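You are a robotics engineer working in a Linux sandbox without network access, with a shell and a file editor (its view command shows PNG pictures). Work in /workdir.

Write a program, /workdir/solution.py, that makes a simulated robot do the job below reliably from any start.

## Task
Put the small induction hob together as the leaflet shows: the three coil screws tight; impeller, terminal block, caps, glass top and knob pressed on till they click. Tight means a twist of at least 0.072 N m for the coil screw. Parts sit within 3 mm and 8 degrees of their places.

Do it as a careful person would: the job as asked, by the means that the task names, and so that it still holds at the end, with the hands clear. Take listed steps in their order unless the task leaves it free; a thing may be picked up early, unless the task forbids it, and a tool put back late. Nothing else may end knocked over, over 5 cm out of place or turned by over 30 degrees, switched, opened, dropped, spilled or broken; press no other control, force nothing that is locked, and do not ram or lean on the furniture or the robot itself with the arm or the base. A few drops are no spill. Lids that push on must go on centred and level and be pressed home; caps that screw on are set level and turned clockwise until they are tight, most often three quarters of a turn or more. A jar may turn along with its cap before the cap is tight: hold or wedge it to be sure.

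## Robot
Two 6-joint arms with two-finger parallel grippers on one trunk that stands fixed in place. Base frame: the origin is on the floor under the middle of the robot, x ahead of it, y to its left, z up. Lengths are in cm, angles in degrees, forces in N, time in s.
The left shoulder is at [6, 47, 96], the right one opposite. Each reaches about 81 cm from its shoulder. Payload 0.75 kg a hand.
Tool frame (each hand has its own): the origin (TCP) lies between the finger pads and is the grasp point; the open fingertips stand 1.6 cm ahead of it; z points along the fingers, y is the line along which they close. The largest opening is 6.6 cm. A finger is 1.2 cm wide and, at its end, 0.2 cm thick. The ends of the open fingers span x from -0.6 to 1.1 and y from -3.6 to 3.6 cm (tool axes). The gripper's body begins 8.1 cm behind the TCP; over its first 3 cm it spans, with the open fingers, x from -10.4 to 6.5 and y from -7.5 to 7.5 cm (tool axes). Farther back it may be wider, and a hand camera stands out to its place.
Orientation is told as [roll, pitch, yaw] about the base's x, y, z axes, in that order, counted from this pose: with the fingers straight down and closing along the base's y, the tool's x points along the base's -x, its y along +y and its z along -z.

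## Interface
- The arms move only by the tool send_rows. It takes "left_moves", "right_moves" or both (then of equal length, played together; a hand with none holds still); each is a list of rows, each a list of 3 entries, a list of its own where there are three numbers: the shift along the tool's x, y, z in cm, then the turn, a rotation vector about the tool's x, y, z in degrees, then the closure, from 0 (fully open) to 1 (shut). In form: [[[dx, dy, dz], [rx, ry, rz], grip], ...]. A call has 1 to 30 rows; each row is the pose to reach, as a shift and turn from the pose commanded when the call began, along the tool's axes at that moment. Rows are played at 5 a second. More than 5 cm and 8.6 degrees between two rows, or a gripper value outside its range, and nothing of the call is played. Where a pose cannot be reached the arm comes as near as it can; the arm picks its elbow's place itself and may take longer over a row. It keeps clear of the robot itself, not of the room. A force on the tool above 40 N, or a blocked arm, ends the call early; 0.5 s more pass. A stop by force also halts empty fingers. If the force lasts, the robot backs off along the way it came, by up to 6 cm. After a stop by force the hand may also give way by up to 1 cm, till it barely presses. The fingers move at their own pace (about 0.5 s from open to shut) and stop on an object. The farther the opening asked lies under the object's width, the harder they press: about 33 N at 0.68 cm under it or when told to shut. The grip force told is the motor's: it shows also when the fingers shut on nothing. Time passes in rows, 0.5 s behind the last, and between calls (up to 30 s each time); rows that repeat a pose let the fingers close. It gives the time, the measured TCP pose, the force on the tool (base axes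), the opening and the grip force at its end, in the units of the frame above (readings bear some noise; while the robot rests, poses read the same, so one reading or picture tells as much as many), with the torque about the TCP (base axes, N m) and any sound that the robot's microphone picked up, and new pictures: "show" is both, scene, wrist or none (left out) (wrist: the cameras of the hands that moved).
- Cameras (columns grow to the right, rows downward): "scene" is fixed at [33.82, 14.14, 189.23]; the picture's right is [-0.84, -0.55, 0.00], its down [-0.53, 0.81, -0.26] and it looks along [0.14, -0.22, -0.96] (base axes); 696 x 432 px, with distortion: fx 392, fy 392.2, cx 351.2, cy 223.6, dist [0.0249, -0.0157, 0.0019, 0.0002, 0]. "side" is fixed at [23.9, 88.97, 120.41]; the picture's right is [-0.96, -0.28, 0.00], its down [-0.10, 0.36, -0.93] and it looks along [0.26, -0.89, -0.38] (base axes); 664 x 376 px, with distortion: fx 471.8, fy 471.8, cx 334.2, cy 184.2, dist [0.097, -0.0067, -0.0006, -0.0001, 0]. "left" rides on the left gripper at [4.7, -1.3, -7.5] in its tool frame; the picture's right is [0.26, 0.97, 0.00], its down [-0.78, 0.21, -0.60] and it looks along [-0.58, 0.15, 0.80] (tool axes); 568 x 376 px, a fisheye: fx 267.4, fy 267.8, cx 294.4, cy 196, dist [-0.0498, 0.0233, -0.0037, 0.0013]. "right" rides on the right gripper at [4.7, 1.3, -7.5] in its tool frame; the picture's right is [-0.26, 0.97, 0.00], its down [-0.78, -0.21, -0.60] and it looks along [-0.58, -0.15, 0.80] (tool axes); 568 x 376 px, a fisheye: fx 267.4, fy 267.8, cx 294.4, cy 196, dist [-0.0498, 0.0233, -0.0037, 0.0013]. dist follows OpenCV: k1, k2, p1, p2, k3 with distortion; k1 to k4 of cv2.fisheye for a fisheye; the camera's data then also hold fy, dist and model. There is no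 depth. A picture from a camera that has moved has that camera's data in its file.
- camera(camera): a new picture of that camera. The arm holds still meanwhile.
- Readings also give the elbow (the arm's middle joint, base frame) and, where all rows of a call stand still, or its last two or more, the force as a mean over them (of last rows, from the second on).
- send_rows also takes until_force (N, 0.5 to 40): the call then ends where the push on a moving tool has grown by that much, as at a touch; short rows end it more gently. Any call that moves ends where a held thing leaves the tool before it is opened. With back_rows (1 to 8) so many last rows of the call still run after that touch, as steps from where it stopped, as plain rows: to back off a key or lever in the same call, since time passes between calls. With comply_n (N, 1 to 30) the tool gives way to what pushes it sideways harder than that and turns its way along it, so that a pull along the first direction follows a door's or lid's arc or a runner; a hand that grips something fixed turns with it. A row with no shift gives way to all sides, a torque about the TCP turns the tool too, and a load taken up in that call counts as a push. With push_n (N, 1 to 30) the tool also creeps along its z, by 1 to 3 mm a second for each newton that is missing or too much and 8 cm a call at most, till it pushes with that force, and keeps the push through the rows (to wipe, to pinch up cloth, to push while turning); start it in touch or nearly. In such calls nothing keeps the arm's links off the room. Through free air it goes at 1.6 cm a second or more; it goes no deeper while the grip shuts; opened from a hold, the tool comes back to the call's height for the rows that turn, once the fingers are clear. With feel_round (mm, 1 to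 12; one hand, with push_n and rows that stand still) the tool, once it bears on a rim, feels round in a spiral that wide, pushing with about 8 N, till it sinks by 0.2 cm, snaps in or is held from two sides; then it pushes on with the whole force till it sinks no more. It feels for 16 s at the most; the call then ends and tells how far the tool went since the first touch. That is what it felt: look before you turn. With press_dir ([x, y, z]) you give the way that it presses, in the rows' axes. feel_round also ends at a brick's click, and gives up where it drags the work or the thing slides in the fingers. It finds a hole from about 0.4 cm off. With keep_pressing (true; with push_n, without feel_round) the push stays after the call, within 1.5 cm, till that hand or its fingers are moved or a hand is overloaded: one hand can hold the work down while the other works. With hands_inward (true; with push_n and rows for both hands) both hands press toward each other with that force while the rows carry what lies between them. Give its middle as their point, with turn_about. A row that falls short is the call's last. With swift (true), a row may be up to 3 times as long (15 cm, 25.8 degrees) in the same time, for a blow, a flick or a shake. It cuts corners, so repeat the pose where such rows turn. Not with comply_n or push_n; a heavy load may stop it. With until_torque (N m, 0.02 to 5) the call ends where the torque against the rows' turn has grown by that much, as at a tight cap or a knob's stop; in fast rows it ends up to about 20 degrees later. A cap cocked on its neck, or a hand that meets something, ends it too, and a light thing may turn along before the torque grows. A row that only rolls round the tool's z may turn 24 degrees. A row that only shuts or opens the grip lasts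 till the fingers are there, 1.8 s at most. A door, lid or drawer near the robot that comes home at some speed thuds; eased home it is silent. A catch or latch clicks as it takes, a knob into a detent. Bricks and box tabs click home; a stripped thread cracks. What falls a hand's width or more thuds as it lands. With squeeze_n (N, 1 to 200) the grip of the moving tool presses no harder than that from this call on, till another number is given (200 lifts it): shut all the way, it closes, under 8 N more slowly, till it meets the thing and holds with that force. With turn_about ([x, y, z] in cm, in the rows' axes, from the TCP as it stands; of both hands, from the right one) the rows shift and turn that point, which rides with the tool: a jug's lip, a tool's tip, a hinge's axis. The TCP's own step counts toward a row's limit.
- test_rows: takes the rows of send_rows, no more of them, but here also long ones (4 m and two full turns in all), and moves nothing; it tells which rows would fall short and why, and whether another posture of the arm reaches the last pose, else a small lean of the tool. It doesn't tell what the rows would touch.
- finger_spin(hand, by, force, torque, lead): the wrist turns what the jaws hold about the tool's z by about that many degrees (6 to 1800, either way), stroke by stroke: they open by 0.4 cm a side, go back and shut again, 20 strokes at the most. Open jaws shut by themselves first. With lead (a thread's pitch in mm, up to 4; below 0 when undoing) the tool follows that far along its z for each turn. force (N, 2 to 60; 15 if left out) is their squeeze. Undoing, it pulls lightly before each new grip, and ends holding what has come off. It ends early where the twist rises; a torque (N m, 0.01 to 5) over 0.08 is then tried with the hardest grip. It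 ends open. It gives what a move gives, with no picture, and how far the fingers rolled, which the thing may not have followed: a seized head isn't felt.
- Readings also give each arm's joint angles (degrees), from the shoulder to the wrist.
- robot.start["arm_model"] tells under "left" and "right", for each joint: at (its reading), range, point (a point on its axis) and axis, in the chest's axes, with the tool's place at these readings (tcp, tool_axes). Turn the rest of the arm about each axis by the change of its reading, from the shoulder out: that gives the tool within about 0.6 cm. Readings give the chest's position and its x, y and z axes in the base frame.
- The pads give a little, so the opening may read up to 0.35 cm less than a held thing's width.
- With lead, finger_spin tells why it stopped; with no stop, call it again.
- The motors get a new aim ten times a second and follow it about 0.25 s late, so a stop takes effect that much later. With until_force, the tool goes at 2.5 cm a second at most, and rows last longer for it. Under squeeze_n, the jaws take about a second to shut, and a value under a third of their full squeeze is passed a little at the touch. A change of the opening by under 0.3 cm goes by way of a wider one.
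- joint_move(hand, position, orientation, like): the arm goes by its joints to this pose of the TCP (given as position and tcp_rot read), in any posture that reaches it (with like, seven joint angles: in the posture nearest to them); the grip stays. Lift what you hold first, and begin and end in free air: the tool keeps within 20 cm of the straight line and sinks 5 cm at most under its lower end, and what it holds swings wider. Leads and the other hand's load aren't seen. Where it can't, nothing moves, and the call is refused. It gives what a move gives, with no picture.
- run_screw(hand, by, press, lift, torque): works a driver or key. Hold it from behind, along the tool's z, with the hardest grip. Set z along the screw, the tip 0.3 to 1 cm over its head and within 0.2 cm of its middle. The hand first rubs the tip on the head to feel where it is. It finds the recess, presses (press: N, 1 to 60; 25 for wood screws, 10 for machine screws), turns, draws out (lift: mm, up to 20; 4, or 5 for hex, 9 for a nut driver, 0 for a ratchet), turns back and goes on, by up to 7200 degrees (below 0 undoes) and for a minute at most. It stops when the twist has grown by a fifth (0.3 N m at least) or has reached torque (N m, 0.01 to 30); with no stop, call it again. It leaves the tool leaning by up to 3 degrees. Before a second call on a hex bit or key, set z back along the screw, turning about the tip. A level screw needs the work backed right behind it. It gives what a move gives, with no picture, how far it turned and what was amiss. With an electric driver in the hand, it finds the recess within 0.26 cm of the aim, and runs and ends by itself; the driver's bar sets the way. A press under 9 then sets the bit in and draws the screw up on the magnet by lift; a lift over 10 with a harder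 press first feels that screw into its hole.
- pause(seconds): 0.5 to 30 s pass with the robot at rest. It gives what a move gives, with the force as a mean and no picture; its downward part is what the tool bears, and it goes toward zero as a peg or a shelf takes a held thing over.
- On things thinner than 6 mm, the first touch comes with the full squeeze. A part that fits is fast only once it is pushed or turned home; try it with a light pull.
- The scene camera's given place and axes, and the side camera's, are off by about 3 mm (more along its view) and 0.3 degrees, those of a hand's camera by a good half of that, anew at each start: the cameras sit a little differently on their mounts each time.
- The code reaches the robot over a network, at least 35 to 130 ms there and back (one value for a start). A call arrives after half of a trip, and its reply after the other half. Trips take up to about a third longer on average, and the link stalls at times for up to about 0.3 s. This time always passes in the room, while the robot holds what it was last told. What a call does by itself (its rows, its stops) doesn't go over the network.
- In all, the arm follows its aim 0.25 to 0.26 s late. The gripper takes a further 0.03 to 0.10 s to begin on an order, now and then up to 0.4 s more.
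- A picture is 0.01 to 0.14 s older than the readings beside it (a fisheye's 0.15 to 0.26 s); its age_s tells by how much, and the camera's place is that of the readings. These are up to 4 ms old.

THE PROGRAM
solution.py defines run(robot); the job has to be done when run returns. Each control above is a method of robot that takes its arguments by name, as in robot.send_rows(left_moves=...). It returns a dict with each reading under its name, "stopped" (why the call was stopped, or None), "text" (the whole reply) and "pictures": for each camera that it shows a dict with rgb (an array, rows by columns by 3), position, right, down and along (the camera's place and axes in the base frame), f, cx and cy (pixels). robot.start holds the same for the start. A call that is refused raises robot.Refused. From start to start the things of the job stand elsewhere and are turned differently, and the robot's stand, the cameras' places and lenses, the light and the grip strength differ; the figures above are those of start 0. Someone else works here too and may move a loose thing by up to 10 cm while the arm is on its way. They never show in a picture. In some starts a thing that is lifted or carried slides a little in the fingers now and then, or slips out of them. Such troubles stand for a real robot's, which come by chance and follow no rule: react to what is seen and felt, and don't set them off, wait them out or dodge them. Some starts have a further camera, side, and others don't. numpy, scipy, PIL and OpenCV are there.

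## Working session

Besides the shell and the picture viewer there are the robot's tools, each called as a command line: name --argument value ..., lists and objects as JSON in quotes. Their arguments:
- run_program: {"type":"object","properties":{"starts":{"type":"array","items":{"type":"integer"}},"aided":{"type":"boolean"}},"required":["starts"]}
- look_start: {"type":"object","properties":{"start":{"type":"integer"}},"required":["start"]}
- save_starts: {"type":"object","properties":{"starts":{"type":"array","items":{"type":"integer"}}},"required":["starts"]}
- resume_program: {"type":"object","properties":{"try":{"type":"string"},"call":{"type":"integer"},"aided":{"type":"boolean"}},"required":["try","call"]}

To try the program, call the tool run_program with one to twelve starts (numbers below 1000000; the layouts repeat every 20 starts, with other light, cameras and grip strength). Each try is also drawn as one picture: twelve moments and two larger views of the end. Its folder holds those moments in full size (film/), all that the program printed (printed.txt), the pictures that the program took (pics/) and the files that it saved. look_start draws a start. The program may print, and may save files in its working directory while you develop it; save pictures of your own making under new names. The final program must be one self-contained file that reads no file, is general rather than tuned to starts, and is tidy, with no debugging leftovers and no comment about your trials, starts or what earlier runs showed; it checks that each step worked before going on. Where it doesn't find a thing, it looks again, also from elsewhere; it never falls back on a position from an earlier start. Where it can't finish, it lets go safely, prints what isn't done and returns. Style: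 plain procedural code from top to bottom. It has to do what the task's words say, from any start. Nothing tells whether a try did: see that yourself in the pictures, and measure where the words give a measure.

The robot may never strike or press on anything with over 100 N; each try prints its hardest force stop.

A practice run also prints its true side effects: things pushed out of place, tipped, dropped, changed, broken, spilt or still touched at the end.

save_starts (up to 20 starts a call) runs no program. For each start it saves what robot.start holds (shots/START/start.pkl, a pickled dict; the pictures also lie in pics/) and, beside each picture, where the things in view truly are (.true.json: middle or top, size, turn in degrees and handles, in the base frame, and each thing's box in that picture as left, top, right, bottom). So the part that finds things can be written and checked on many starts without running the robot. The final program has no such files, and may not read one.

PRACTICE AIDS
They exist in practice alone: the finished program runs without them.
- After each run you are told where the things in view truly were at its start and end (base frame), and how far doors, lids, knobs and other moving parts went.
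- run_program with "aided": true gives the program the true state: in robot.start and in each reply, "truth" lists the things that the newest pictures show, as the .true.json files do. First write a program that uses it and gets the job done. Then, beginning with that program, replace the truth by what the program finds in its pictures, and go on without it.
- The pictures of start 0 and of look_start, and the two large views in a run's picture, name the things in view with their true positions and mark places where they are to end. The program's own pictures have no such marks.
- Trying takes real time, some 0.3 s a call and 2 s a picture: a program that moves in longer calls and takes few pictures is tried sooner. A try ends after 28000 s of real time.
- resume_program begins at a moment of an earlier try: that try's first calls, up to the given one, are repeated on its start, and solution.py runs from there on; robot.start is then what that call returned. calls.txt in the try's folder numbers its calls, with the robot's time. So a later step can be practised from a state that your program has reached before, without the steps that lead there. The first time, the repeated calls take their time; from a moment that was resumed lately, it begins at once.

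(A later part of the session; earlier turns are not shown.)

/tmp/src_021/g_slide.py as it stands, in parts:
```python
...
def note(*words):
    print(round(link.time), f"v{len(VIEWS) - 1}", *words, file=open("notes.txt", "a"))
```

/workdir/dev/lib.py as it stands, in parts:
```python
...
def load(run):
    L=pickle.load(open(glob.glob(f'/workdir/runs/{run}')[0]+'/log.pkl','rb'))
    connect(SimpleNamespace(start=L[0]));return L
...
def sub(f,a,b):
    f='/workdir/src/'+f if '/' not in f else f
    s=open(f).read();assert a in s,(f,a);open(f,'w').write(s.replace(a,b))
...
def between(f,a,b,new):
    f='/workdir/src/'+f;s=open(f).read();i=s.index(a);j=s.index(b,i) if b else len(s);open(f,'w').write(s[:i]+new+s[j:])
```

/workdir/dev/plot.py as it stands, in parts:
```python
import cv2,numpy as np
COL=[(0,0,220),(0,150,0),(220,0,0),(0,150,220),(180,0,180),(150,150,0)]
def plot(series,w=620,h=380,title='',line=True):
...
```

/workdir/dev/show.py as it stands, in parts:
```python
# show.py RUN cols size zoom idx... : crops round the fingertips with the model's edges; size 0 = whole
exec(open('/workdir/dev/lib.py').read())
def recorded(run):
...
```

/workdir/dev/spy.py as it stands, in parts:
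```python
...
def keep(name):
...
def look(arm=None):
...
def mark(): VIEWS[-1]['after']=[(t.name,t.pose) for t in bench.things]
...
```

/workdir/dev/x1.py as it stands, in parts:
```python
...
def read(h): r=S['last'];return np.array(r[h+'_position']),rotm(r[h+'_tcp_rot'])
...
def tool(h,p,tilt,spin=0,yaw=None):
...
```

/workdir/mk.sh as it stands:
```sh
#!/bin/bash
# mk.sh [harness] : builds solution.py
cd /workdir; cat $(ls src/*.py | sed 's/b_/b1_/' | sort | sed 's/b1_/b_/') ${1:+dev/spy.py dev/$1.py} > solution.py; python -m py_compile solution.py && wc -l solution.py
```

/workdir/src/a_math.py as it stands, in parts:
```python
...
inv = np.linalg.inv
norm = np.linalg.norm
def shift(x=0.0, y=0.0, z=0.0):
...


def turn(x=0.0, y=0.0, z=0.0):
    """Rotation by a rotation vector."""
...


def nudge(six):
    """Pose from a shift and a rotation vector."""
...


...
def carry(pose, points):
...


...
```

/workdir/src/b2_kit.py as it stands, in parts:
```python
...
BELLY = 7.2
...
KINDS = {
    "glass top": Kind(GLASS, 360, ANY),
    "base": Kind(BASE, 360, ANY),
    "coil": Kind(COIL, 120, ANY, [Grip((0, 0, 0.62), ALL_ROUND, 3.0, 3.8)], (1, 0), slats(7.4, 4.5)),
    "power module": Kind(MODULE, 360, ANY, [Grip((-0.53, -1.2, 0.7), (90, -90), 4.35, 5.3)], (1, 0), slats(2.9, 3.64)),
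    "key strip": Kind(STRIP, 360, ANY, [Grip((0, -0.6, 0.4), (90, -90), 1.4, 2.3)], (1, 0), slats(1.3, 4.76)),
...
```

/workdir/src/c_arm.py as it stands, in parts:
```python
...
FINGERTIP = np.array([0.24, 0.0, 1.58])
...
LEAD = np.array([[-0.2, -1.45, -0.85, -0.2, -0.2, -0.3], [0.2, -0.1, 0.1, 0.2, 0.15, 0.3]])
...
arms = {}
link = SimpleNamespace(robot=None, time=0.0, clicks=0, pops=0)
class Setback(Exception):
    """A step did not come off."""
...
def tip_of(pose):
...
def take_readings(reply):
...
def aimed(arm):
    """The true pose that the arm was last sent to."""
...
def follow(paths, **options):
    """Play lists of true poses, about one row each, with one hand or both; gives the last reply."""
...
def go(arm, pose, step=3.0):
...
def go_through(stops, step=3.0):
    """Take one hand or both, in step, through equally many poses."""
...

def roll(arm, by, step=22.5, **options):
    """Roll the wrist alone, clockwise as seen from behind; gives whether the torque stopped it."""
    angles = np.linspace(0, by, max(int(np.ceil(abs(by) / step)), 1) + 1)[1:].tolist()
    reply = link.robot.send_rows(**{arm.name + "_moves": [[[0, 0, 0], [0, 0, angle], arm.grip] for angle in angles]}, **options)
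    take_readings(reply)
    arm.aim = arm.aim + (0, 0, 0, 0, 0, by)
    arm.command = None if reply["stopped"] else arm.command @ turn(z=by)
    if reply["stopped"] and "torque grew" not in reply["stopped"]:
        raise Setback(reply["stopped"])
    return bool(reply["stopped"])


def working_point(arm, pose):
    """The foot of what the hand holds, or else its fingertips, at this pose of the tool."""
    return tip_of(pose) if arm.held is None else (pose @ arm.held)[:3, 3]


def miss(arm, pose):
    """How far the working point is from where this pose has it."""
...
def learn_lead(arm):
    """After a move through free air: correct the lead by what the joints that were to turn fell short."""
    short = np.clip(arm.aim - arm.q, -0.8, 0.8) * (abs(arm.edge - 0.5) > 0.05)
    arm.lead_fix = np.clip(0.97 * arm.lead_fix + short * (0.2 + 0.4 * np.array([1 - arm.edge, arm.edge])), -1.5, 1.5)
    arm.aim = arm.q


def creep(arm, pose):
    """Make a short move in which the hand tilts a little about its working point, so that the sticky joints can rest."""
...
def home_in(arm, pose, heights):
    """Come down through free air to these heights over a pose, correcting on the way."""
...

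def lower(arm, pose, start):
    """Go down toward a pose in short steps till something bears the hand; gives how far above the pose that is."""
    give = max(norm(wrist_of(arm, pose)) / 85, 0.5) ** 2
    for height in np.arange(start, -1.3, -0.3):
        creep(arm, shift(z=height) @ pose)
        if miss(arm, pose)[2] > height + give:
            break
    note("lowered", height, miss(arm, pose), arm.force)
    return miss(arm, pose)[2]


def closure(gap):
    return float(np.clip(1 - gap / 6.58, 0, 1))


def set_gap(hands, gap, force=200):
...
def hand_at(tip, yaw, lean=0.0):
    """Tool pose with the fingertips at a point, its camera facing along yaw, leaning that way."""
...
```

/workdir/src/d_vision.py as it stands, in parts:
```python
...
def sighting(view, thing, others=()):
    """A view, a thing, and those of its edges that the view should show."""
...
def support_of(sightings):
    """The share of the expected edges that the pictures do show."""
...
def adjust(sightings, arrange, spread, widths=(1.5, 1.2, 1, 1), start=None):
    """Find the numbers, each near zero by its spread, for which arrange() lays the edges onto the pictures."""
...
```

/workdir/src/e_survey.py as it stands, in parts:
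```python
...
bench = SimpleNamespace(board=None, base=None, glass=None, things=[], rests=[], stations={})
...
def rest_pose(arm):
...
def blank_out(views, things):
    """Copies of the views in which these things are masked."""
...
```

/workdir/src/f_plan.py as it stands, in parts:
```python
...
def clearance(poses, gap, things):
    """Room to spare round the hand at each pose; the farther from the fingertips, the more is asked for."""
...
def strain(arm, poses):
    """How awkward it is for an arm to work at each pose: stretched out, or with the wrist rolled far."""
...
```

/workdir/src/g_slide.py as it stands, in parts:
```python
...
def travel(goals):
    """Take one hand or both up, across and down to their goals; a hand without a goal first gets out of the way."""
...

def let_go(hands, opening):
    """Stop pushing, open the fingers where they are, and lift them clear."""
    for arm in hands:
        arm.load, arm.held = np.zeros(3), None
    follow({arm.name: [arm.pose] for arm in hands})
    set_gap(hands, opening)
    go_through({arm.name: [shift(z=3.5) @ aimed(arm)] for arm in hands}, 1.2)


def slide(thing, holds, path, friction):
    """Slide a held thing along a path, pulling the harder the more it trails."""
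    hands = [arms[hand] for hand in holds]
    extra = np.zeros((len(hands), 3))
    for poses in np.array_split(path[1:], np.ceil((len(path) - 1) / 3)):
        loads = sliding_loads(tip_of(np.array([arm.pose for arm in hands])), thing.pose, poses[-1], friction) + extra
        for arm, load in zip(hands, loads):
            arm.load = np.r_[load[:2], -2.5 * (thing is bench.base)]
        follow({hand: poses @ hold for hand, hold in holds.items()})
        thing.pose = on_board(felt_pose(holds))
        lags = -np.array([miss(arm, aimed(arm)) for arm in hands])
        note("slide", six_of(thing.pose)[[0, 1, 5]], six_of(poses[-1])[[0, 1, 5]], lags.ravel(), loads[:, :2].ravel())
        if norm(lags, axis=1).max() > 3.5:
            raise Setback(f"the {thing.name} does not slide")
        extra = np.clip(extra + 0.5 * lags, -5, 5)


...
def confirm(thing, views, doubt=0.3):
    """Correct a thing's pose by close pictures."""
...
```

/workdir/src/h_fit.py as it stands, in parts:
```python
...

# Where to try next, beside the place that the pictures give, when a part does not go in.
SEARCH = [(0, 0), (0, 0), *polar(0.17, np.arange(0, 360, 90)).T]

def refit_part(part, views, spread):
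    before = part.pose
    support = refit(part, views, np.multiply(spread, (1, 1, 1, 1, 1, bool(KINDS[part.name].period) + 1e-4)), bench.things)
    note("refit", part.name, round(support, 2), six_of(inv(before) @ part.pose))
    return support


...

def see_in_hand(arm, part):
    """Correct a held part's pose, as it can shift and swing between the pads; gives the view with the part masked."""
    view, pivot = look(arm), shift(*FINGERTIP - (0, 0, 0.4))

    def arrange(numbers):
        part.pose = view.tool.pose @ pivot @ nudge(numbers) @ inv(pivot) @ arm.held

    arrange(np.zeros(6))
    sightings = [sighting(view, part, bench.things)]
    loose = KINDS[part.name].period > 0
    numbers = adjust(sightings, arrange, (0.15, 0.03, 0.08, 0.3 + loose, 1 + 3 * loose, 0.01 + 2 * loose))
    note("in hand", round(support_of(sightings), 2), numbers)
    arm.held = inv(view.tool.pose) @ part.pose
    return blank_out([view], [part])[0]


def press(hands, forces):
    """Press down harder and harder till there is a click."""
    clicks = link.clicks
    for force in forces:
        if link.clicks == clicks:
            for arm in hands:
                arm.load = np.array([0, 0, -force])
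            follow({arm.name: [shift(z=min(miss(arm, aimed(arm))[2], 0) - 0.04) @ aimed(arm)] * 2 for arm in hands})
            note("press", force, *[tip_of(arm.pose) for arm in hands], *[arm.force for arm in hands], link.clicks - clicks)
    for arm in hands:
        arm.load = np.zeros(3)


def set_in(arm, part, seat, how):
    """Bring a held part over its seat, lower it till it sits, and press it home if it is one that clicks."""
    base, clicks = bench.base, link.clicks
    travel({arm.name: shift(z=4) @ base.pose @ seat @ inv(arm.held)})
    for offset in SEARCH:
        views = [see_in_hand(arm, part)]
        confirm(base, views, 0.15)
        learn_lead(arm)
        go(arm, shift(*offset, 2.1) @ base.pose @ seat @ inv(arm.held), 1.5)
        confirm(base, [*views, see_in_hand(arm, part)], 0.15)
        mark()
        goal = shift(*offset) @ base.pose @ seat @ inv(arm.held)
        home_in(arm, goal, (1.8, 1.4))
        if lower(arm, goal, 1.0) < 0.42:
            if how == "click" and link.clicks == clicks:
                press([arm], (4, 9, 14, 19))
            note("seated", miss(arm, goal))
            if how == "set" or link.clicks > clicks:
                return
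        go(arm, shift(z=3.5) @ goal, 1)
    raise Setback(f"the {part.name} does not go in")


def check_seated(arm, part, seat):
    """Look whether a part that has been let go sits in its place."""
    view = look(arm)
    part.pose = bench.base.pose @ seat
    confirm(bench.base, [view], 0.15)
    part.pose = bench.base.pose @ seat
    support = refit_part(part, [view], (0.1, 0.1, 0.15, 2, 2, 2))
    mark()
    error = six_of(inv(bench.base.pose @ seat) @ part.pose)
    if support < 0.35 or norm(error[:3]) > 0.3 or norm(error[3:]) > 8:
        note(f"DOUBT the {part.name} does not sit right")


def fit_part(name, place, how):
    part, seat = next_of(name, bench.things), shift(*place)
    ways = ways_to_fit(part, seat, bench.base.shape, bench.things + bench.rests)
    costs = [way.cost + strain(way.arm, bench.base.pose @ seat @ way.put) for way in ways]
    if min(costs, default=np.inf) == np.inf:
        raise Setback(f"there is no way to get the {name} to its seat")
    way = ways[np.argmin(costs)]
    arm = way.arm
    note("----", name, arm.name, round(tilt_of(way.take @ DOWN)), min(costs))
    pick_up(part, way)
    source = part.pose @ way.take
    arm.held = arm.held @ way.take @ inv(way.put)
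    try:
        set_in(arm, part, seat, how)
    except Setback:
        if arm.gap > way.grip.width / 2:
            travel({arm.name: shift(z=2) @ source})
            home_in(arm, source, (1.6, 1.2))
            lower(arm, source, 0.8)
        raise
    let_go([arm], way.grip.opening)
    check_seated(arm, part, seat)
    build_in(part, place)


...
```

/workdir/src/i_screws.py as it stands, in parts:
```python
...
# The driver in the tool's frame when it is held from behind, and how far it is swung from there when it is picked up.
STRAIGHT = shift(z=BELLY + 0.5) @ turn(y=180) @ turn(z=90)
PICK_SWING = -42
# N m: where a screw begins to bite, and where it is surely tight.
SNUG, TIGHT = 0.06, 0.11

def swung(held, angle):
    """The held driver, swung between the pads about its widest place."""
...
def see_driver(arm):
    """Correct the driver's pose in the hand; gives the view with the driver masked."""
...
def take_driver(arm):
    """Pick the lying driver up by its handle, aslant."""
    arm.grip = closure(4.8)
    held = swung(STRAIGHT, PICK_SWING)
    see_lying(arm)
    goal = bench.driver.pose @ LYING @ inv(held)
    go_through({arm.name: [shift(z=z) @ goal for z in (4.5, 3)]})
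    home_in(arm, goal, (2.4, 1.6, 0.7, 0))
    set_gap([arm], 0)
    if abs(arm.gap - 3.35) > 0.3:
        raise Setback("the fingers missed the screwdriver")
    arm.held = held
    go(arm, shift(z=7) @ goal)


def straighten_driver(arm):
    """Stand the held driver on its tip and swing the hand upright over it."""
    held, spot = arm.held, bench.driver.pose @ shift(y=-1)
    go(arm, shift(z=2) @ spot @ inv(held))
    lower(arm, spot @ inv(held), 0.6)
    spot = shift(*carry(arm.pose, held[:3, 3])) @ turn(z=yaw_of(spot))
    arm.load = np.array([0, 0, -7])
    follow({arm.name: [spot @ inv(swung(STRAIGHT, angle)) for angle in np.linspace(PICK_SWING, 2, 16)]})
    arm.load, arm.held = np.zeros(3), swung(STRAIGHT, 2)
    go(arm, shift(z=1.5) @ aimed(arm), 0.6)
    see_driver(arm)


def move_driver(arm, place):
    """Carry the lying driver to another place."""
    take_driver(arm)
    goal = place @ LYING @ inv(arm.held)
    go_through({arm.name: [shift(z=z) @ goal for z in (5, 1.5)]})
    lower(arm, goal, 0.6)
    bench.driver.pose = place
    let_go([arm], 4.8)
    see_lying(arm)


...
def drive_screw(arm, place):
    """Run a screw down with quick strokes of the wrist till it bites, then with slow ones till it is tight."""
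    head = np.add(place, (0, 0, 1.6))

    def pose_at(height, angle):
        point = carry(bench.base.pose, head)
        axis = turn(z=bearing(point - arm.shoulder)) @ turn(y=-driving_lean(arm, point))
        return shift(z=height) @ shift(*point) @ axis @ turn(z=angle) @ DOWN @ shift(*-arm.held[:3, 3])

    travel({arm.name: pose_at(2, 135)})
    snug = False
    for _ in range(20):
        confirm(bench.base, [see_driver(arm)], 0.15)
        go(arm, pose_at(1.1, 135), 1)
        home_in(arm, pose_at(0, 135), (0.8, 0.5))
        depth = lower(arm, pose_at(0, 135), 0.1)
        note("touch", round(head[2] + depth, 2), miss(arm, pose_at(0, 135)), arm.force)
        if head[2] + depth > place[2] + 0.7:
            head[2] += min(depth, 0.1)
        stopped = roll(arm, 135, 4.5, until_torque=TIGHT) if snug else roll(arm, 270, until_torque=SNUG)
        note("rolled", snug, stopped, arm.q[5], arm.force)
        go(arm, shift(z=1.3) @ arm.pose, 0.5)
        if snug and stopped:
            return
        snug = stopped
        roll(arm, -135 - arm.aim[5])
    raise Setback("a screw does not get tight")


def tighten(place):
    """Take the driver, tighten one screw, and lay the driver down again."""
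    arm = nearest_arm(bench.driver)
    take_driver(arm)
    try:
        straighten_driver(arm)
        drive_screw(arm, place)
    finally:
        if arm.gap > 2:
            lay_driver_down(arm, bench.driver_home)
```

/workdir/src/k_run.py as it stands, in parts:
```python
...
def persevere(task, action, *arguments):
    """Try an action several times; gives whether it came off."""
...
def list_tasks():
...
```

```bash
cd /workdir; cp -r src /tmp/src_044; cat > /tmp/e.py <<'E'
exec(open('/workdir/dev/lib.py').read())
between('c_arm.py','def roll(','def working_point','''def roll(arm, by, step=22.5, **options):
    """Roll the wrist about the tip of what it holds, clockwise as seen from behind; gives whether the torque stopped it."""
    tip = arm.held[:3, 3].round(2)
    angles = np.linspace(0, by, max(int(np.ceil(abs(by) / step)), 1) + 1)[1:].tolist()
    rows = [[[0, 0, 0], [0, 0, angle], arm.grip] for angle in angles]
    reply = link.robot.send_rows(**{arm.name + "_moves": rows}, turn_about=tip.tolist(), **options)
    take_readings(reply)
    arm.aim = arm.q
    arm.command = None if reply["stopped"] else arm.command @ shift(*tip) @ turn(z=by) @ shift(*-tip)
    if reply["stopped"] and "torque grew" not in reply["stopped"]:
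        raise Setback(reply["stopped"])
    return bool(reply["stopped"])


''')
sub('c_arm.py','(0.2 + 0.4 * np.array','(0.15 + 0.27 * np.array')
between('c_arm.py','def lower(','def closure','''def lower(arm, pose):
    """Go down through a pose in short steps till something bears the hand; gives how far above the pose that is."""
    height, push = miss(arm, pose)[2], 0.0
    while push < 4 and height > -1.4:
        arm.aim, arm.load = arm.q, np.array([0, 0, -push])
        creep(arm, shift(z=height - 0.25) @ pose)
        before, height = height, miss(arm, pose)[2]
        push = max(push + 8 * (0.2 - before + height), -0.5)
    arm.aim, arm.load = arm.q, np.zeros(3)
    note("lowered", push, miss(arm, pose), arm.force)
    return height


def relax(hands):
    """Leave the joints to their friction where they are, so that the hands neither push nor move."""
    for arm in hands:
        arm.aim, arm.edge, arm.load = arm.q, np.full(6, 0.5), np.zeros(3)
    follow({arm.name: [aimed(arm)] for arm in hands})


''')
between('g_slide.py','def let_go(','def slide(','''def let_go(hands, opening):
    """Stop pushing, open the fingers where they are, and lift them clear."""
    relax(hands)
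    set_gap(hands, opening)
    for arm in hands:
        arm.held = None
        creep(arm, shift(z=0.8) @ aimed(arm))
    go_through({arm.name: [shift(z=2.7) @ aimed(arm)] for arm in hands}, 1.2)


''')
between('h_fit.py','# Where to try next','def refit_part','''# Where a seat may truly lie, beside the place that the pictures give.
SPOTS = 0.05 * np.array(list(itertools.product(range(-7, 8), repeat=2)))


''')
between('h_fit.py','def see_in_hand(','def press(','''def see_in_hand(arm, part):
    """Correct a held part's pose, as it can shift and swing between the pads; gives the view with the part masked."""
    view, pivot = look(arm), shift(*FINGERTIP - (0, 0, 0.4))

    def arrange(numbers):
        part.pose = view.tool.pose @ pivot @ nudge(numbers) @ inv(pivot) @ arm.held

    def fit(spread):
        arrange(np.zeros(6))
        numbers = adjust([sighting(view, part, bench.things)], arrange, spread)
        return support_of([sighting(view, part, bench.things)]), numbers

    loose = KINDS[part.name].period > 0
    near = fit((0.15, 0.03, 0.08, 0.3 + loose, 1 + 3 * loose, 0.01 + 2 * loose))
    far = fit((0.5, 0.03, 0.4, 0.3 + loose, 6, 0.01 + 2 * loose))
    support, numbers = far if far[0] > near[0] + 0.12 else near
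    note("in hand", round(support, 2), numbers, "far", round(far[0] - near[0], 2), far[1])
    arrange(numbers)
    arm.held = inv(view.tool.pose) @ part.pose
    if support < 0.33:
        raise Setback(f"the {part.name} is not seen in the hand")
    return blank_out([view], [part])[0]


''')
between('h_fit.py','def set_in(','def check_seated','''def hover_over(arm, part, seat):
    """Bring a held part close over its seat, looking at both on the way; gives the tool's pose that seats it."""
    base = bench.base
    views = [see_in_hand(arm, part)]
    confirm(base, views, 0.15)
    learn_lead(arm)
    go(arm, shift(z=2.1) @ base.pose @ seat @ inv(arm.held), 1.5)
    confirm(base, [*views, see_in_hand(arm, part)], 0.15)
    mark()
    goal = base.pose @ seat @ inv(arm.held)
    note("room", clearance(goal[None], arm.gap, [base]), strain(arm, goal))
    if clearance(goal[None], arm.gap, [base])[0] < -0.2:
        raise Setback(f"the {part.name} has slid in the fingers")
    return goal


def set_in(arm, part, seat, how):
    """Lower a held part till it sits, trying next to each spot where it does not, and press it home if it is one that clicks."""
    clicks, odds = link.clicks, np.exp(-0.5 * (norm(SPOTS, axis=1) / 0.11) ** 2)
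    travel({arm.name: shift(z=4) @ bench.base.pose @ seat @ inv(arm.held)})
    for _ in range(4):
        goal, heights = hover_over(arm, part, seat), (1.8, 1.4)
        for _ in range(4):
            aim = shift(*SPOTS[odds.argmax()]) @ goal
            home_in(arm, aim, heights)
            height = lower(arm, aim)
            if height < 0.42:
                if how == "click" and link.clicks == clicks:
                    press([arm], (8, 13, 18, 23))
                note("seated", miss(arm, goal))
                if how == "set" or link.clicks > clicks:
                    return
            odds *= 1 - 0.7 * np.exp(-0.5 * (norm(SPOTS - miss(arm, goal)[:2], axis=1) / 0.09) ** 2)
            heights = (height + 0.7, height + 0.35)
        go(arm, shift(z=3.5) @ goal, 1)
    raise Setback(f"the {part.name} does not go in")


''')
sub('h_fit.py','''        note(f"DOUBT the {part.name} does not sit right")''','''        raise Setback(f"the {part.name} does not sit right")''')
between('h_fit.py','    source = part.pose @ way.take','    let_go([arm], way.grip.opening)','''    source = part.pose @ way.take @ inv(way.put)
    arm.held = arm.held @ way.take @ inv(way.put)
    try:
        set_in(arm, part, seat, how)
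    except Setback:
        if arm.gap > way.grip.width / 2:
            set_down(arm, source)
        raise
''')
sub('h_fit.py','def fit_part(','''def set_down(arm, place):
    """Stand what the hand holds at a place."""
    goal = place @ inv(arm.held)
    travel({arm.name: shift(z=2) @ goal})
    home_in(arm, goal, (1.6, 1.2))
    lower(arm, goal)


def fit_part(''')
sub('i_screws.py','lower(arm, spot @ inv(held), 0.6)','lower(arm, spot @ inv(held))')
sub('i_screws.py','go(arm, shift(z=2) @ spot @ inv(held))','go(arm, shift(z=1.5) @ spot @ inv(held))')
sub('i_screws.py','lower(arm, goal, 0.6)','lower(arm, goal)')
sub('i_screws.py','STRAIGHT = shift(z=BELLY + 0.5)','STRAIGHT = shift(z=BELLY + 0.6)')
sub('i_screws.py','''    held = swung(STRAIGHT, PICK_SWING)
''','''    held = shift(x=0.25) @ swung(STRAIGHT, PICK_SWING)
''')
sub('i_screws.py','SNUG, TIGHT = 0.06, 0.11','SNUG, TIGHT = 0.06, 0.14')
between('i_screws.py','    travel({arm.name: pose_at(2, 135)})','def tighten(','''    travel({arm.name: pose_at(2, 135)})
    snug = tight = False
    for _ in range(22):
        confirm(bench.base, [see_driver(arm)], 0.15)
        if norm(arm.held[:2, 3]) > 0.9 or arm.held[2, 3] < BELLY - 0.9:
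            raise Setback("the screwdriver has shifted in the hand")
        if tight:
            return
        go(arm, pose_at(1.1, 135), 1)
        home_in(arm, pose_at(0, 135), (0.8, 0.5))
        touch = head[2] + lower(arm, pose_at(0, 135))
        note("touch", round(touch, 2), miss(arm, pose_at(0, 135)), arm.force)
        head[2] = np.clip(touch, head[2] - 0.25, head[2] + 0.1)
        stopped = roll(arm, 135, 4.5, until_torque=TIGHT) if snug else roll(arm, 270, until_torque=SNUG)
        note("rolled", snug, stopped, arm.q[5], miss(arm, pose_at(0, 135)), arm.force)
        tight = snug and stopped and 0.45 < working_point(arm, arm.pose)[2] - carry(bench.base.pose, place)[2] < 1.15
        snug = stopped
        go(arm, shift(z=1.3) @ arm.pose, 0.5)
        roll(arm, -135 - arm.q[5])
    raise Setback("a screw does not get tight")


''')
E
python /tmp/e.py; cat > dev/x8.py <<'E'
RESUME=None;FIRST=0;LAST=27
def main():
    for i,t in enumerate(list_tasks()):
        if FIRST<=i<=LAST:
            if not persevere(*t): return
            keep(f't{i+1}')
E
cat > dev/x7.py <<'E'
RESUME=None
def main():
    a=arms['left']
    for b in arms.values(): go_through({b.name:[shift(z=4)@aimed(b),rest_pose(b)]})
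    P=hand_at((47.5,8.6,92),-43+135,0)
    go(a,P);a.held=shift(.4,.2,7.7)
    for by in (270,-270,180,-180): 
        p=working_point(a,a.pose);roll(a,by,until_torque=.06 if by>0 else 1);note(by,a.q,working_point(a,a.pose)-p,link.time)
    a.held=None
    for P in (hand_at((42.5,10.5,75.2),-90,12),hand_at((42.5,33,75.2),0,0)):
        for k in range(3):
            a.grip=1.
            go(a,shift(z=8)@P);go(a,shift(z=2.1)@P,1.5);home_in(a,P,(1.8,1.4));lower(a,P);m=miss(a,P);relax([a]);note('relax',miss(a,P)-m,a.force);creep(a,shift(z=.8)@aimed(a));note('up',miss(a,P)-m)
        go(a,shift(z=12)@P)
E
./mk.sh x7
```

```text
2065 solution.py
```

```bash
cd /workdir && sed -i 's/hand_at((42.5,10.5,75.2),-90,12),hand_at((42.5,33,75.2),0,0)/hand_at((63,49,74),0,4),hand_at((45,49,74),0,0)/' dev/x7.py && ./mk.sh x7
```

```text
2065 solution.py
```

run_program --starts '[19]' --aided true

```text
start 19: the program ran to its end; ended at 112 s after 102 calls; force stops 0; side effects: none; picture: runs/046_start19/film.png
truly, at the start (base frame, cm): cooling fan frame middle [69.8, -41.5, 76.0], turned -90.0 degrees; green power module middle [49.8, -23.5, 77.1], turned -90.0 degrees; key and display strip middle [39.8, -1.5, 78.1], turned -90.0 degrees; touch key spring middle [52.8, -34.5, 76.0], turned -90.0 degrees; touch key spring middle [52.8, -39.0, 76.0], turned -90.0 degrees; air baffle middle [46.8, -41.5, 76.3], turned -90.0 degrees; induction coil middle [65.4, -25.5, 76.8], turned -90.0 degrees; sensor holder middle [52.8, -43.5, 75.9], turned -90.0 degrees; heat sensor middle [40.8, -32.5, 76.0], turned -90.0 degrees; fan impeller middle [60.3, -41.5, 75.9], turned -90.0 degrees; red retaining cap middle [39.8, 15.0, 75.8], turned -90.0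 degrees; red retaining cap middle [39.8, 19.4, 75.8], turned -90.0 degrees; red retaining cap middle [39.8, 23.8, 75.8], turned -90.0 degrees; red retaining cap middle [39.8, 28.2, 75.8], turned -90.0 degrees; mains terminal block middle [46.8, -34.0, 76.0], turned -90.0 degrees; coil screw middle [40.8, -17.5, 75.8], turned -90.0 degrees
truly, at the end (base frame, cm): cooling fan frame middle [69.8, -41.5, 76.0], turned -90.0 degrees; green power module middle [49.8, -23.5, 77.1], turned -90.0 degrees; key and display strip middle [39.8, -1.5, 78.1], turned -90.0 degrees; touch key spring middle [52.8, -34.5, 76.0], turned -90.0 degrees; touch key spring middle [52.8, -39.0, 76.0], turned -90.0 degrees; air baffle middle [46.8, -41.5, 76.3], turned -90.0 degrees; induction coil middle [65.4, -25.5, 76.8], turned -90.0 degrees; sensor holder middle [52.8, -43.5, 75.9], turned -90.0 degrees; heat sensor middle [40.8, -32.5, 76.0], turned -90.0 degrees; fan impeller middle [60.3, -41.5, 75.9], turned -90.0 degrees; red retaining cap middle [39.8, 15.0, 75.8], turned -90.0 degrees; red retaining cap middle [39.8, 19.4, 75.8], turned -90.0 degrees; red retaining cap middle [39.8, 23.8, 75.8], turned -90.0 degrees; red retaining cap middle [39.8, 28.2, 75.8], turned -90.0 degrees; mains terminal block middle [46.8, -34.0, 76.0], turned -90.0 degrees; coil screw middle [40.8, -17.5, 75.8], turned -90.0 degrees
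```

```bash
cd /workdir && cat runs/046_start19/notes.txt | cut -c1-200; cat runs/046_start19/printed.txt | tail
```

```text
16 c6 v-1 270 [-43.56 48.98 39.04 -0.16 92.82 134.04] [-0.16 -0.3 -1.31] 16.3
19 c7 v-1 -270 [ -42.9 50.82 35.39 -0.14 94.79 -134.72] [0.11 0.01 0.11] 19.3
21 c8 v-1 180 [-43.58 51.53 33.95 -0.16 95.23 43.71] [0.12 0.13 0.04] 21.4
24 c9 v-1 -180 [ -42.98 51.45 34.15 -0.06 95.6 -134.5 ] [-0.12 -0.18 -0.03] 23.6
38 c22 v-1 lowered 5.27 [0.02 0.04 0.09] [-3.9 0.2 12.8]
39 c23 v-1 relax [-0.01 -0.02 0.03] [-1.6 -0.1 0.1]
40 c24 v-1 up [0.15 0.01 1.07]
52 c37 v-1 lowered 4.86 [ 0.05 -0.01 0.11] [-9.6 -0.6 13.7]
52 c38 v-1 relax [0.16 0. 0.16] [-5.5 0. -0.7]
53 c39 v-1 up [ 0.02 -0.02 0.74]
68 c55 v-1 lowered 5.11 [0.06 0.02 0.1 ] [-5.1 0.8 10.2]
68 c56 v-1 relax [0.03 0.03 0.02] [ 1.9 0.2 -1.3]
69 c57 v-1 up [0.1 0.04 1.02]
84 c72 v-1 lowered 5.43 [0.03 0. 0.07] [-7.2 0.4 15.9]
85 c73 v-1 relax [-0.01 -0.01 0.01] [-2.8 0.5 2.9]
86 c74 v-1 up [0.05 0. 0.74]
96 c85 v-1 lowered 4.14 [0.09 0.05 0.09] [-7.1 0.4 16. ]
97 c86 v-1 relax [-0.01 -0.01 0.01] [-0.2 0.9 1.5]
98 c87 v-1 up [ 0.13 -0.03 0.93]
109 c99 v-1 lowered 5.02 [ 0.04 -0. 0.07] [-7.6 0.5 18.1]
110 c100 v-1 relax [-0.01 -0.01 0.01] [-2.4 -0.2 3.5]
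110 c101 v-1 up [ 0.06 -0.04 0.83]
```

```bash
cd /workdir && python - <<'E'
exec(open('/workdir/dev/lib.py').read())
L=load('046_start19');a=arms['left']
for lo,hi in((12,23),(26,38),(43,56),(60,73),(76,86),(90,100)):
    o=''
    for d in L[lo:hi]:
        take_readings(d);t=tip_of(a.pose);o+=f'{t[0]%1:.2f},{t[2]-74:.2f} F{a.force[0]:.0f},{a.force[2]:.0f} | '
    print(o.replace('0.','.'))
E
```

```text
.01,1.76 F0,1 | .02,1.44 F-4,2 | .07,1.42 F-2,2 | .07,1.21 F1,1 | 1.00,.75 F-9,2 | .10,.52 F-4,2 | .00,.17 F-5,3 | .02,.10 F-15,10 | .02,.10 F-10,8 | .02,.10 F-12,11 | .02,.09 F-4,13 | 
.96,2.15 F2,2 | .86,1.66 F-10,1 | .01,1.39 F-7,2 | .21,1.17 F-0,2 | .18,1.10 F1,1 | .12,.93 F1,3 | .09,.74 F-0,2 | .89,.24 F-6,2 | .93,.12 F-10,4 | .02,.12 F-11,9 | .05,.12 F-11,12 | .05,.11 F-10,14 | 
.04,1.38 F-8,3 | .10,1.39 F7,-1 | .94,1.46 F1,-3 | .29,1.50 F-0,1 | .02,1.22 F-5,2 | .07,.89 F-0,1 | .08,.82 F-10,2 | .20,.81 F-2,2 | .91,.39 F-5,2 | .99,.13 F-7,2 | .03,.12 F-9,6 | .05,.11 F-11,7 | .06,.10 F-5,10 | 
.24,2.37 F1,2 | .08,1.87 F-4,2 | .10,1.42 F-5,1 | .04,1.37 F-1,1 | .87,1.04 F-5,1 | .18,.86 F-2,2 | .88,.58 F-5,2 | .14,.38 F-2,2 | .03,.13 F-5,2 | .03,.08 F-7,8 | .03,.08 F-6,10 | .03,.07 F-8,13 | .03,.07 F-7,16 | 
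.09,2.18 F1,2 | .91,1.82 F-2,1 | .98,1.44 F-4,2 | .98,1.34 F-3,2 | .02,.89 F-2,3 | 1.00,.47 F-3,2 | .07,.11 F-2,4 | .08,.10 F-6,11 | .09,.09 F-7,14 | .09,.09 F-7,16 | 
.96,1.78 F-3,2 | .95,1.38 F-4,3 | .88,.95 F-3,3 | 1.00,.71 F-2,2 | .02,.44 F-2,2 | .98,.18 F-3,2 | .02,.09 F-4,7 | .03,.08 F-4,11 | .03,.07 F-9,15 | .04,.07 F-8,18 | 
```

```bash
cd /workdir && cat > dev/x7.py <<'E'
RESUME=None
def low(arm,pose,gain,step,narrow):
    height, push = miss(arm, pose)[2], 0.0;E=[];save=LEAD.copy();LEAD[:,3:5]*=narrow
    while height > -1.0:
        arm.aim, arm.load = arm.q, np.array([0, 0, -push])
        creep(arm, shift(*(1-gain)*miss(arm,pose)[:2],height - step) @ pose)
        before, height = height, miss(arm, pose)[2]
        push = max(push + 8 * (step-.05 - before + height), -0.5);E.append([*miss(arm,pose)[:2],before-height,push])
    arm.aim, arm.load = arm.q, np.zeros(3);LEAD[:]=save
    return E
def main():
    for b in arms.values(): go_through({b.name:[shift(z=4)@aimed(b),rest_pose(b)]})
    R={}
    for a,y in((arms['left'],47),(arms['right'],-47)):
      for P in (hand_at((63,y,86),0,6),hand_at((66,y,86),0,25),hand_at((52,y,86),90,0)):
        for v in ((1,.25,1),(.5,.25,1),(.25,.25,1),(1,.25,.3),(.6,.25,.3),(.5,.35,1)):
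            go(a,shift(z=4)@P);learn_lead(a);go(a,shift(z=2.1)@P,1.5);home_in(a,P,(1.8,1.4));R.setdefault(v,[]).extend(low(a,P,*v))
    for v,E in R.items(): E=np.array(E);note(v,len(E),'mean',E.mean(0).round(3),'sd',(E.std(0)*10).round(2),'max',abs(E).max(0))
E
./mk.sh x7
```

```text
2069 solution.py
```

run_program --starts '[19,6]' --aided true

```text
start 19: the program ran to its end; ended at 464 s after 525 calls; force stops 0; side effects: none; picture: runs/047_start19/film.png
truly, at the start (base frame, cm): cooling fan frame middle [69.8, -41.5, 76.0], turned -90.0 degrees; green power module middle [49.8, -23.5, 77.1], turned -90.0 degrees; key and display strip middle [39.8, -1.5, 78.1], turned -90.0 degrees; touch key spring middle [52.8, -34.5, 76.0], turned -90.0 degrees; touch key spring middle [52.8, -39.0, 76.0], turned -90.0 degrees; air baffle middle [46.8, -41.5, 76.3], turned -90.0 degrees; induction coil middle [65.4, -25.5, 76.8], turned -90.0 degrees; sensor holder middle [52.8, -43.5, 75.9], turned -90.0 degrees; heat sensor middle [40.8, -32.5, 76.0], turned -90.0 degrees; fan impeller middle [60.3, -41.5, 75.9], turned -90.0 degrees; red retaining cap middle [39.8, 15.0, 75.8], turned -90.0 degrees; red retaining cap middle [39.8, 19.4, 75.8], turned -90.0 degrees; red retaining cap middle [39.8, 23.8, 75.8], turned -90.0 degrees; red retaining cap middle [39.8, 28.2, 75.8], turned -90.0 degrees; mains terminal block middle [46.8, -34.0, 76.0], turned -90.0 degrees; coil screw middle [40.8, -17.5, 75.8], turned -90.0 degrees
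truly, at the end (base frame, cm): cooling fan frame middle [69.8, -41.5, 76.0], turned -90.0 degrees; green power module middle [49.8, -23.5, 77.1], turned -90.0 degrees; key and display strip middle [39.8, -1.5, 78.1], turned -90.0 degrees; touch key spring middle [52.8, -34.5, 76.0], turned -90.0 degrees; touch key spring middle [52.8, -39.0, 76.0], turned -90.0 degrees; air baffle middle [46.8, -41.5, 76.3], turned -90.0 degrees; induction coil middle [65.4, -25.5, 76.8], turned -90.0 degrees; sensor holder middle [52.8, -43.5, 75.9], turned -90.0 degrees; heat sensor middle [40.8, -32.5, 76.0], turned -90.0 degrees; fan impeller middle [60.3, -41.5, 75.9], turned -90.0 degrees; red retaining cap middle [39.8, 15.0, 75.8], turned -90.0 degrees; red retaining cap middle [39.8, 19.4, 75.8], turned -90.0 degrees; red retaining cap middle [39.8, 23.8, 75.8], turned -90.0 degrees; red retaining cap middle [39.8, 28.2, 75.8], turned -90.0 degrees; mains terminal block middle [46.8, -34.0, 76.0], turned -90.0 degrees; coil screw middle [40.8, -17.5, 75.8], turned -90.0 degrees

start 6: the program ran to its end; ended at 501 s after 532 calls; force stops 0; side effects: none; picture: runs/047_start6/film.png
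truly, at the start (base frame, cm): cooling fan frame middle [69.8, -41.5, 76.0], turned -90.0 degrees; green power module middle [49.8, -23.5, 77.1], turned -90.0 degrees; key and display strip middle [39.8, -1.5, 78.1], turned -90.0 degrees; touch key spring middle [52.8, -34.5, 76.0], turned -90.0 degrees; touch key spring middle [52.8, -39.0, 76.0], turned -90.0 degrees; air baffle middle [46.8, -41.5, 76.3], turned -90.0 degrees; induction coil middle [65.4, -25.5, 76.8], turned -90.0 degrees; sensor holder middle [52.8, -43.5, 75.9], turned -90.0 degrees; heat sensor middle [40.8, -32.5, 76.0], turned -90.0 degrees; fan impeller middle [60.3, -41.5, 75.9], turned -90.0 degrees; red retaining cap middle [39.8, 15.0, 75.8], turned -90.0 degrees; red retaining cap middle [39.8, 19.4, 75.8], turned -90.0 degrees; red retaining cap middle [39.8, 23.8, 75.8], turned -90.0 degrees; red retaining cap middle [39.8, 28.2, 75.8], turned -90.0 degrees; mains terminal block middle [46.8, -34.0, 76.0], turned -90.0 degrees; coil screw middle [40.8, -21.5, 75.8], turned -90.0 degrees
truly, at the end (base frame, cm): cooling fan frame middle [69.8, -41.5, 76.0], turned -90.0 degrees; green power module middle [49.8, -23.5, 77.1], turned -90.0 degrees; key and display strip middle [39.8, -1.5, 78.1], turned -90.0 degrees; touch key spring middle [52.8, -34.5, 76.0], turned -90.0 degrees; touch key spring middle [52.8, -39.0, 76.0], turned -90.0 degrees; air baffle middle [46.8, -41.5, 76.3], turned -90.0 degrees; induction coil middle [65.4, -25.5, 76.8], turned -90.0 degrees; sensor holder middle [52.8, -43.5, 75.9], turned -90.0 degrees; heat sensor middle [40.8, -32.5, 76.0], turned -90.0 degrees; fan impeller middle [60.3, -41.5, 75.9], turned -90.0 degrees; red retaining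 cap middle [39.8, 15.0, 75.8], turned -90.0 degrees; red retaining cap middle [39.8, 19.4, 75.8], turned -90.0 degrees; red retaining cap middle [39.8, 23.8, 75.8], turned -90.0 degrees; red retaining cap middle [39.8, 28.2, 75.8], turned -90.0 degrees; mains terminal block middle [46.8, -34.0, 76.0], turned -90.0 degrees; coil screw middle [40.8, -21.5, 75.8], turned -90.0 degrees
```

```bash
cd /workdir && cat runs/047_start*/notes.txt | cut -c1-200
```

```text
464 c525 v-1 (1, 0.25, 1) 57 mean [0. 0.01 0.27 0.05] sd [0.76 0.39 1.26 7.74] max [0.15 0.13 0.57 2.17]
464 c525 v-1 (0.5, 0.25, 1) 66 mean [0.03 0.01 0.24 0.09] sd [0.76 0.26 1.49 5.32] max [0.21 0.09 0.85 1.25]
464 c525 v-1 (0.25, 0.25, 1) 60 mean [0.09 0.01 0.25 0.04] sd [0.94 0.76 1.4 5.9 ] max [0.27 0.15 0.65 1.44]
464 c525 v-1 (1, 0.25, 0.3) 59 mean [-0.03 0.01 0.26 -0.13] sd [0.77 0.31 1.27 5.41] max [0.2 0.07 0.56 1.12]
464 c525 v-1 (0.6, 0.25, 0.3) 71 mean [-0.01 0.04 0.22 0.27] sd [0.86 0.59 1.21 7. ] max [0.21 0.16 0.56 2.16]
464 c525 v-1 (0.5, 0.35, 1) 45 mean [0.07 0.01 0.34 0.27] sd [0.95 0.44 1.46 8.09] max [0.31 0.13 0.69 2.24]
500 c532 v-1 (1, 0.25, 1) 64 mean [-0. 0.01 0.23 0.09] sd [0.76 0.32 1.19 6.48] max [0.16 0.09 0.46 1.69]
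500 c532 v-1 (0.5, 0.25, 1) 63 mean [ 0.03 -0.01 0.24 0.01] sd [0.87 0.23 1.2 5.69] max [0.24 0.08 0.55 1.44]
500 c532 v-1 (0.25, 0.25, 1) 60 mean [ 0.07 0.01 0.25 -0.02] sd [1.37 0.4 1.35 5.33] max [0.28 0.1 0.6 1.36]
500 c532 v-1 (1, 0.25, 0.3) 56 mean [-0.03 -0.01 0.28 -0.19] sd [0.89 0.42 1.28 4.3 ] max [0.24 0.08 0.61 1.06]
500 c532 v-1 (0.6, 0.25, 0.3) 71 mean [-0.06 0.01 0.22 0.17] sd [0.89 0.65 1.07 6.12] max [0.24 0.13 0.49 1.54]
500 c532 v-1 (0.5, 0.35, 1) 46 mean [0.07 0. 0.33 0.43] sd [0.85 0.33 1.51 8. ] max [0.22 0.06 0.78 2.48]
```

```bash
cd /workdir; cat > /tmp/e.py <<'E'
exec(open('/workdir/dev/lib.py').read())
between('c_arm.py','def lower(','def relax','''def lower(arm, pose):
    """Go down through a pose in short steps till something bears the hand; gives how far above the pose that is."""
    height, push, free = miss(arm, pose)[2], 0.0, max(arm.force[2], 2)
    while push < 4 and height > -1.4:
        arm.aim, arm.load = arm.q, np.array([0, 0, -push])
        creep(arm, shift(z=height - 0.25) @ pose)
        before, height = height, miss(arm, pose)[2]
        push = max(push + 8 * (0.2 - before + height), -0.5)
        if arm.force[2] > free + 3.5 and before - height < 0.15:
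            break
    arm.aim, arm.load = arm.q, np.zeros(3)
    note("lowered", push, miss(arm, pose), arm.force)
    return height


''')
E
python /tmp/e.py; ./mk.sh x8; df -h . | tail -1
```

```text
2059 solution.py
/dev/vda        252G  3.3G   78G   4% /
```

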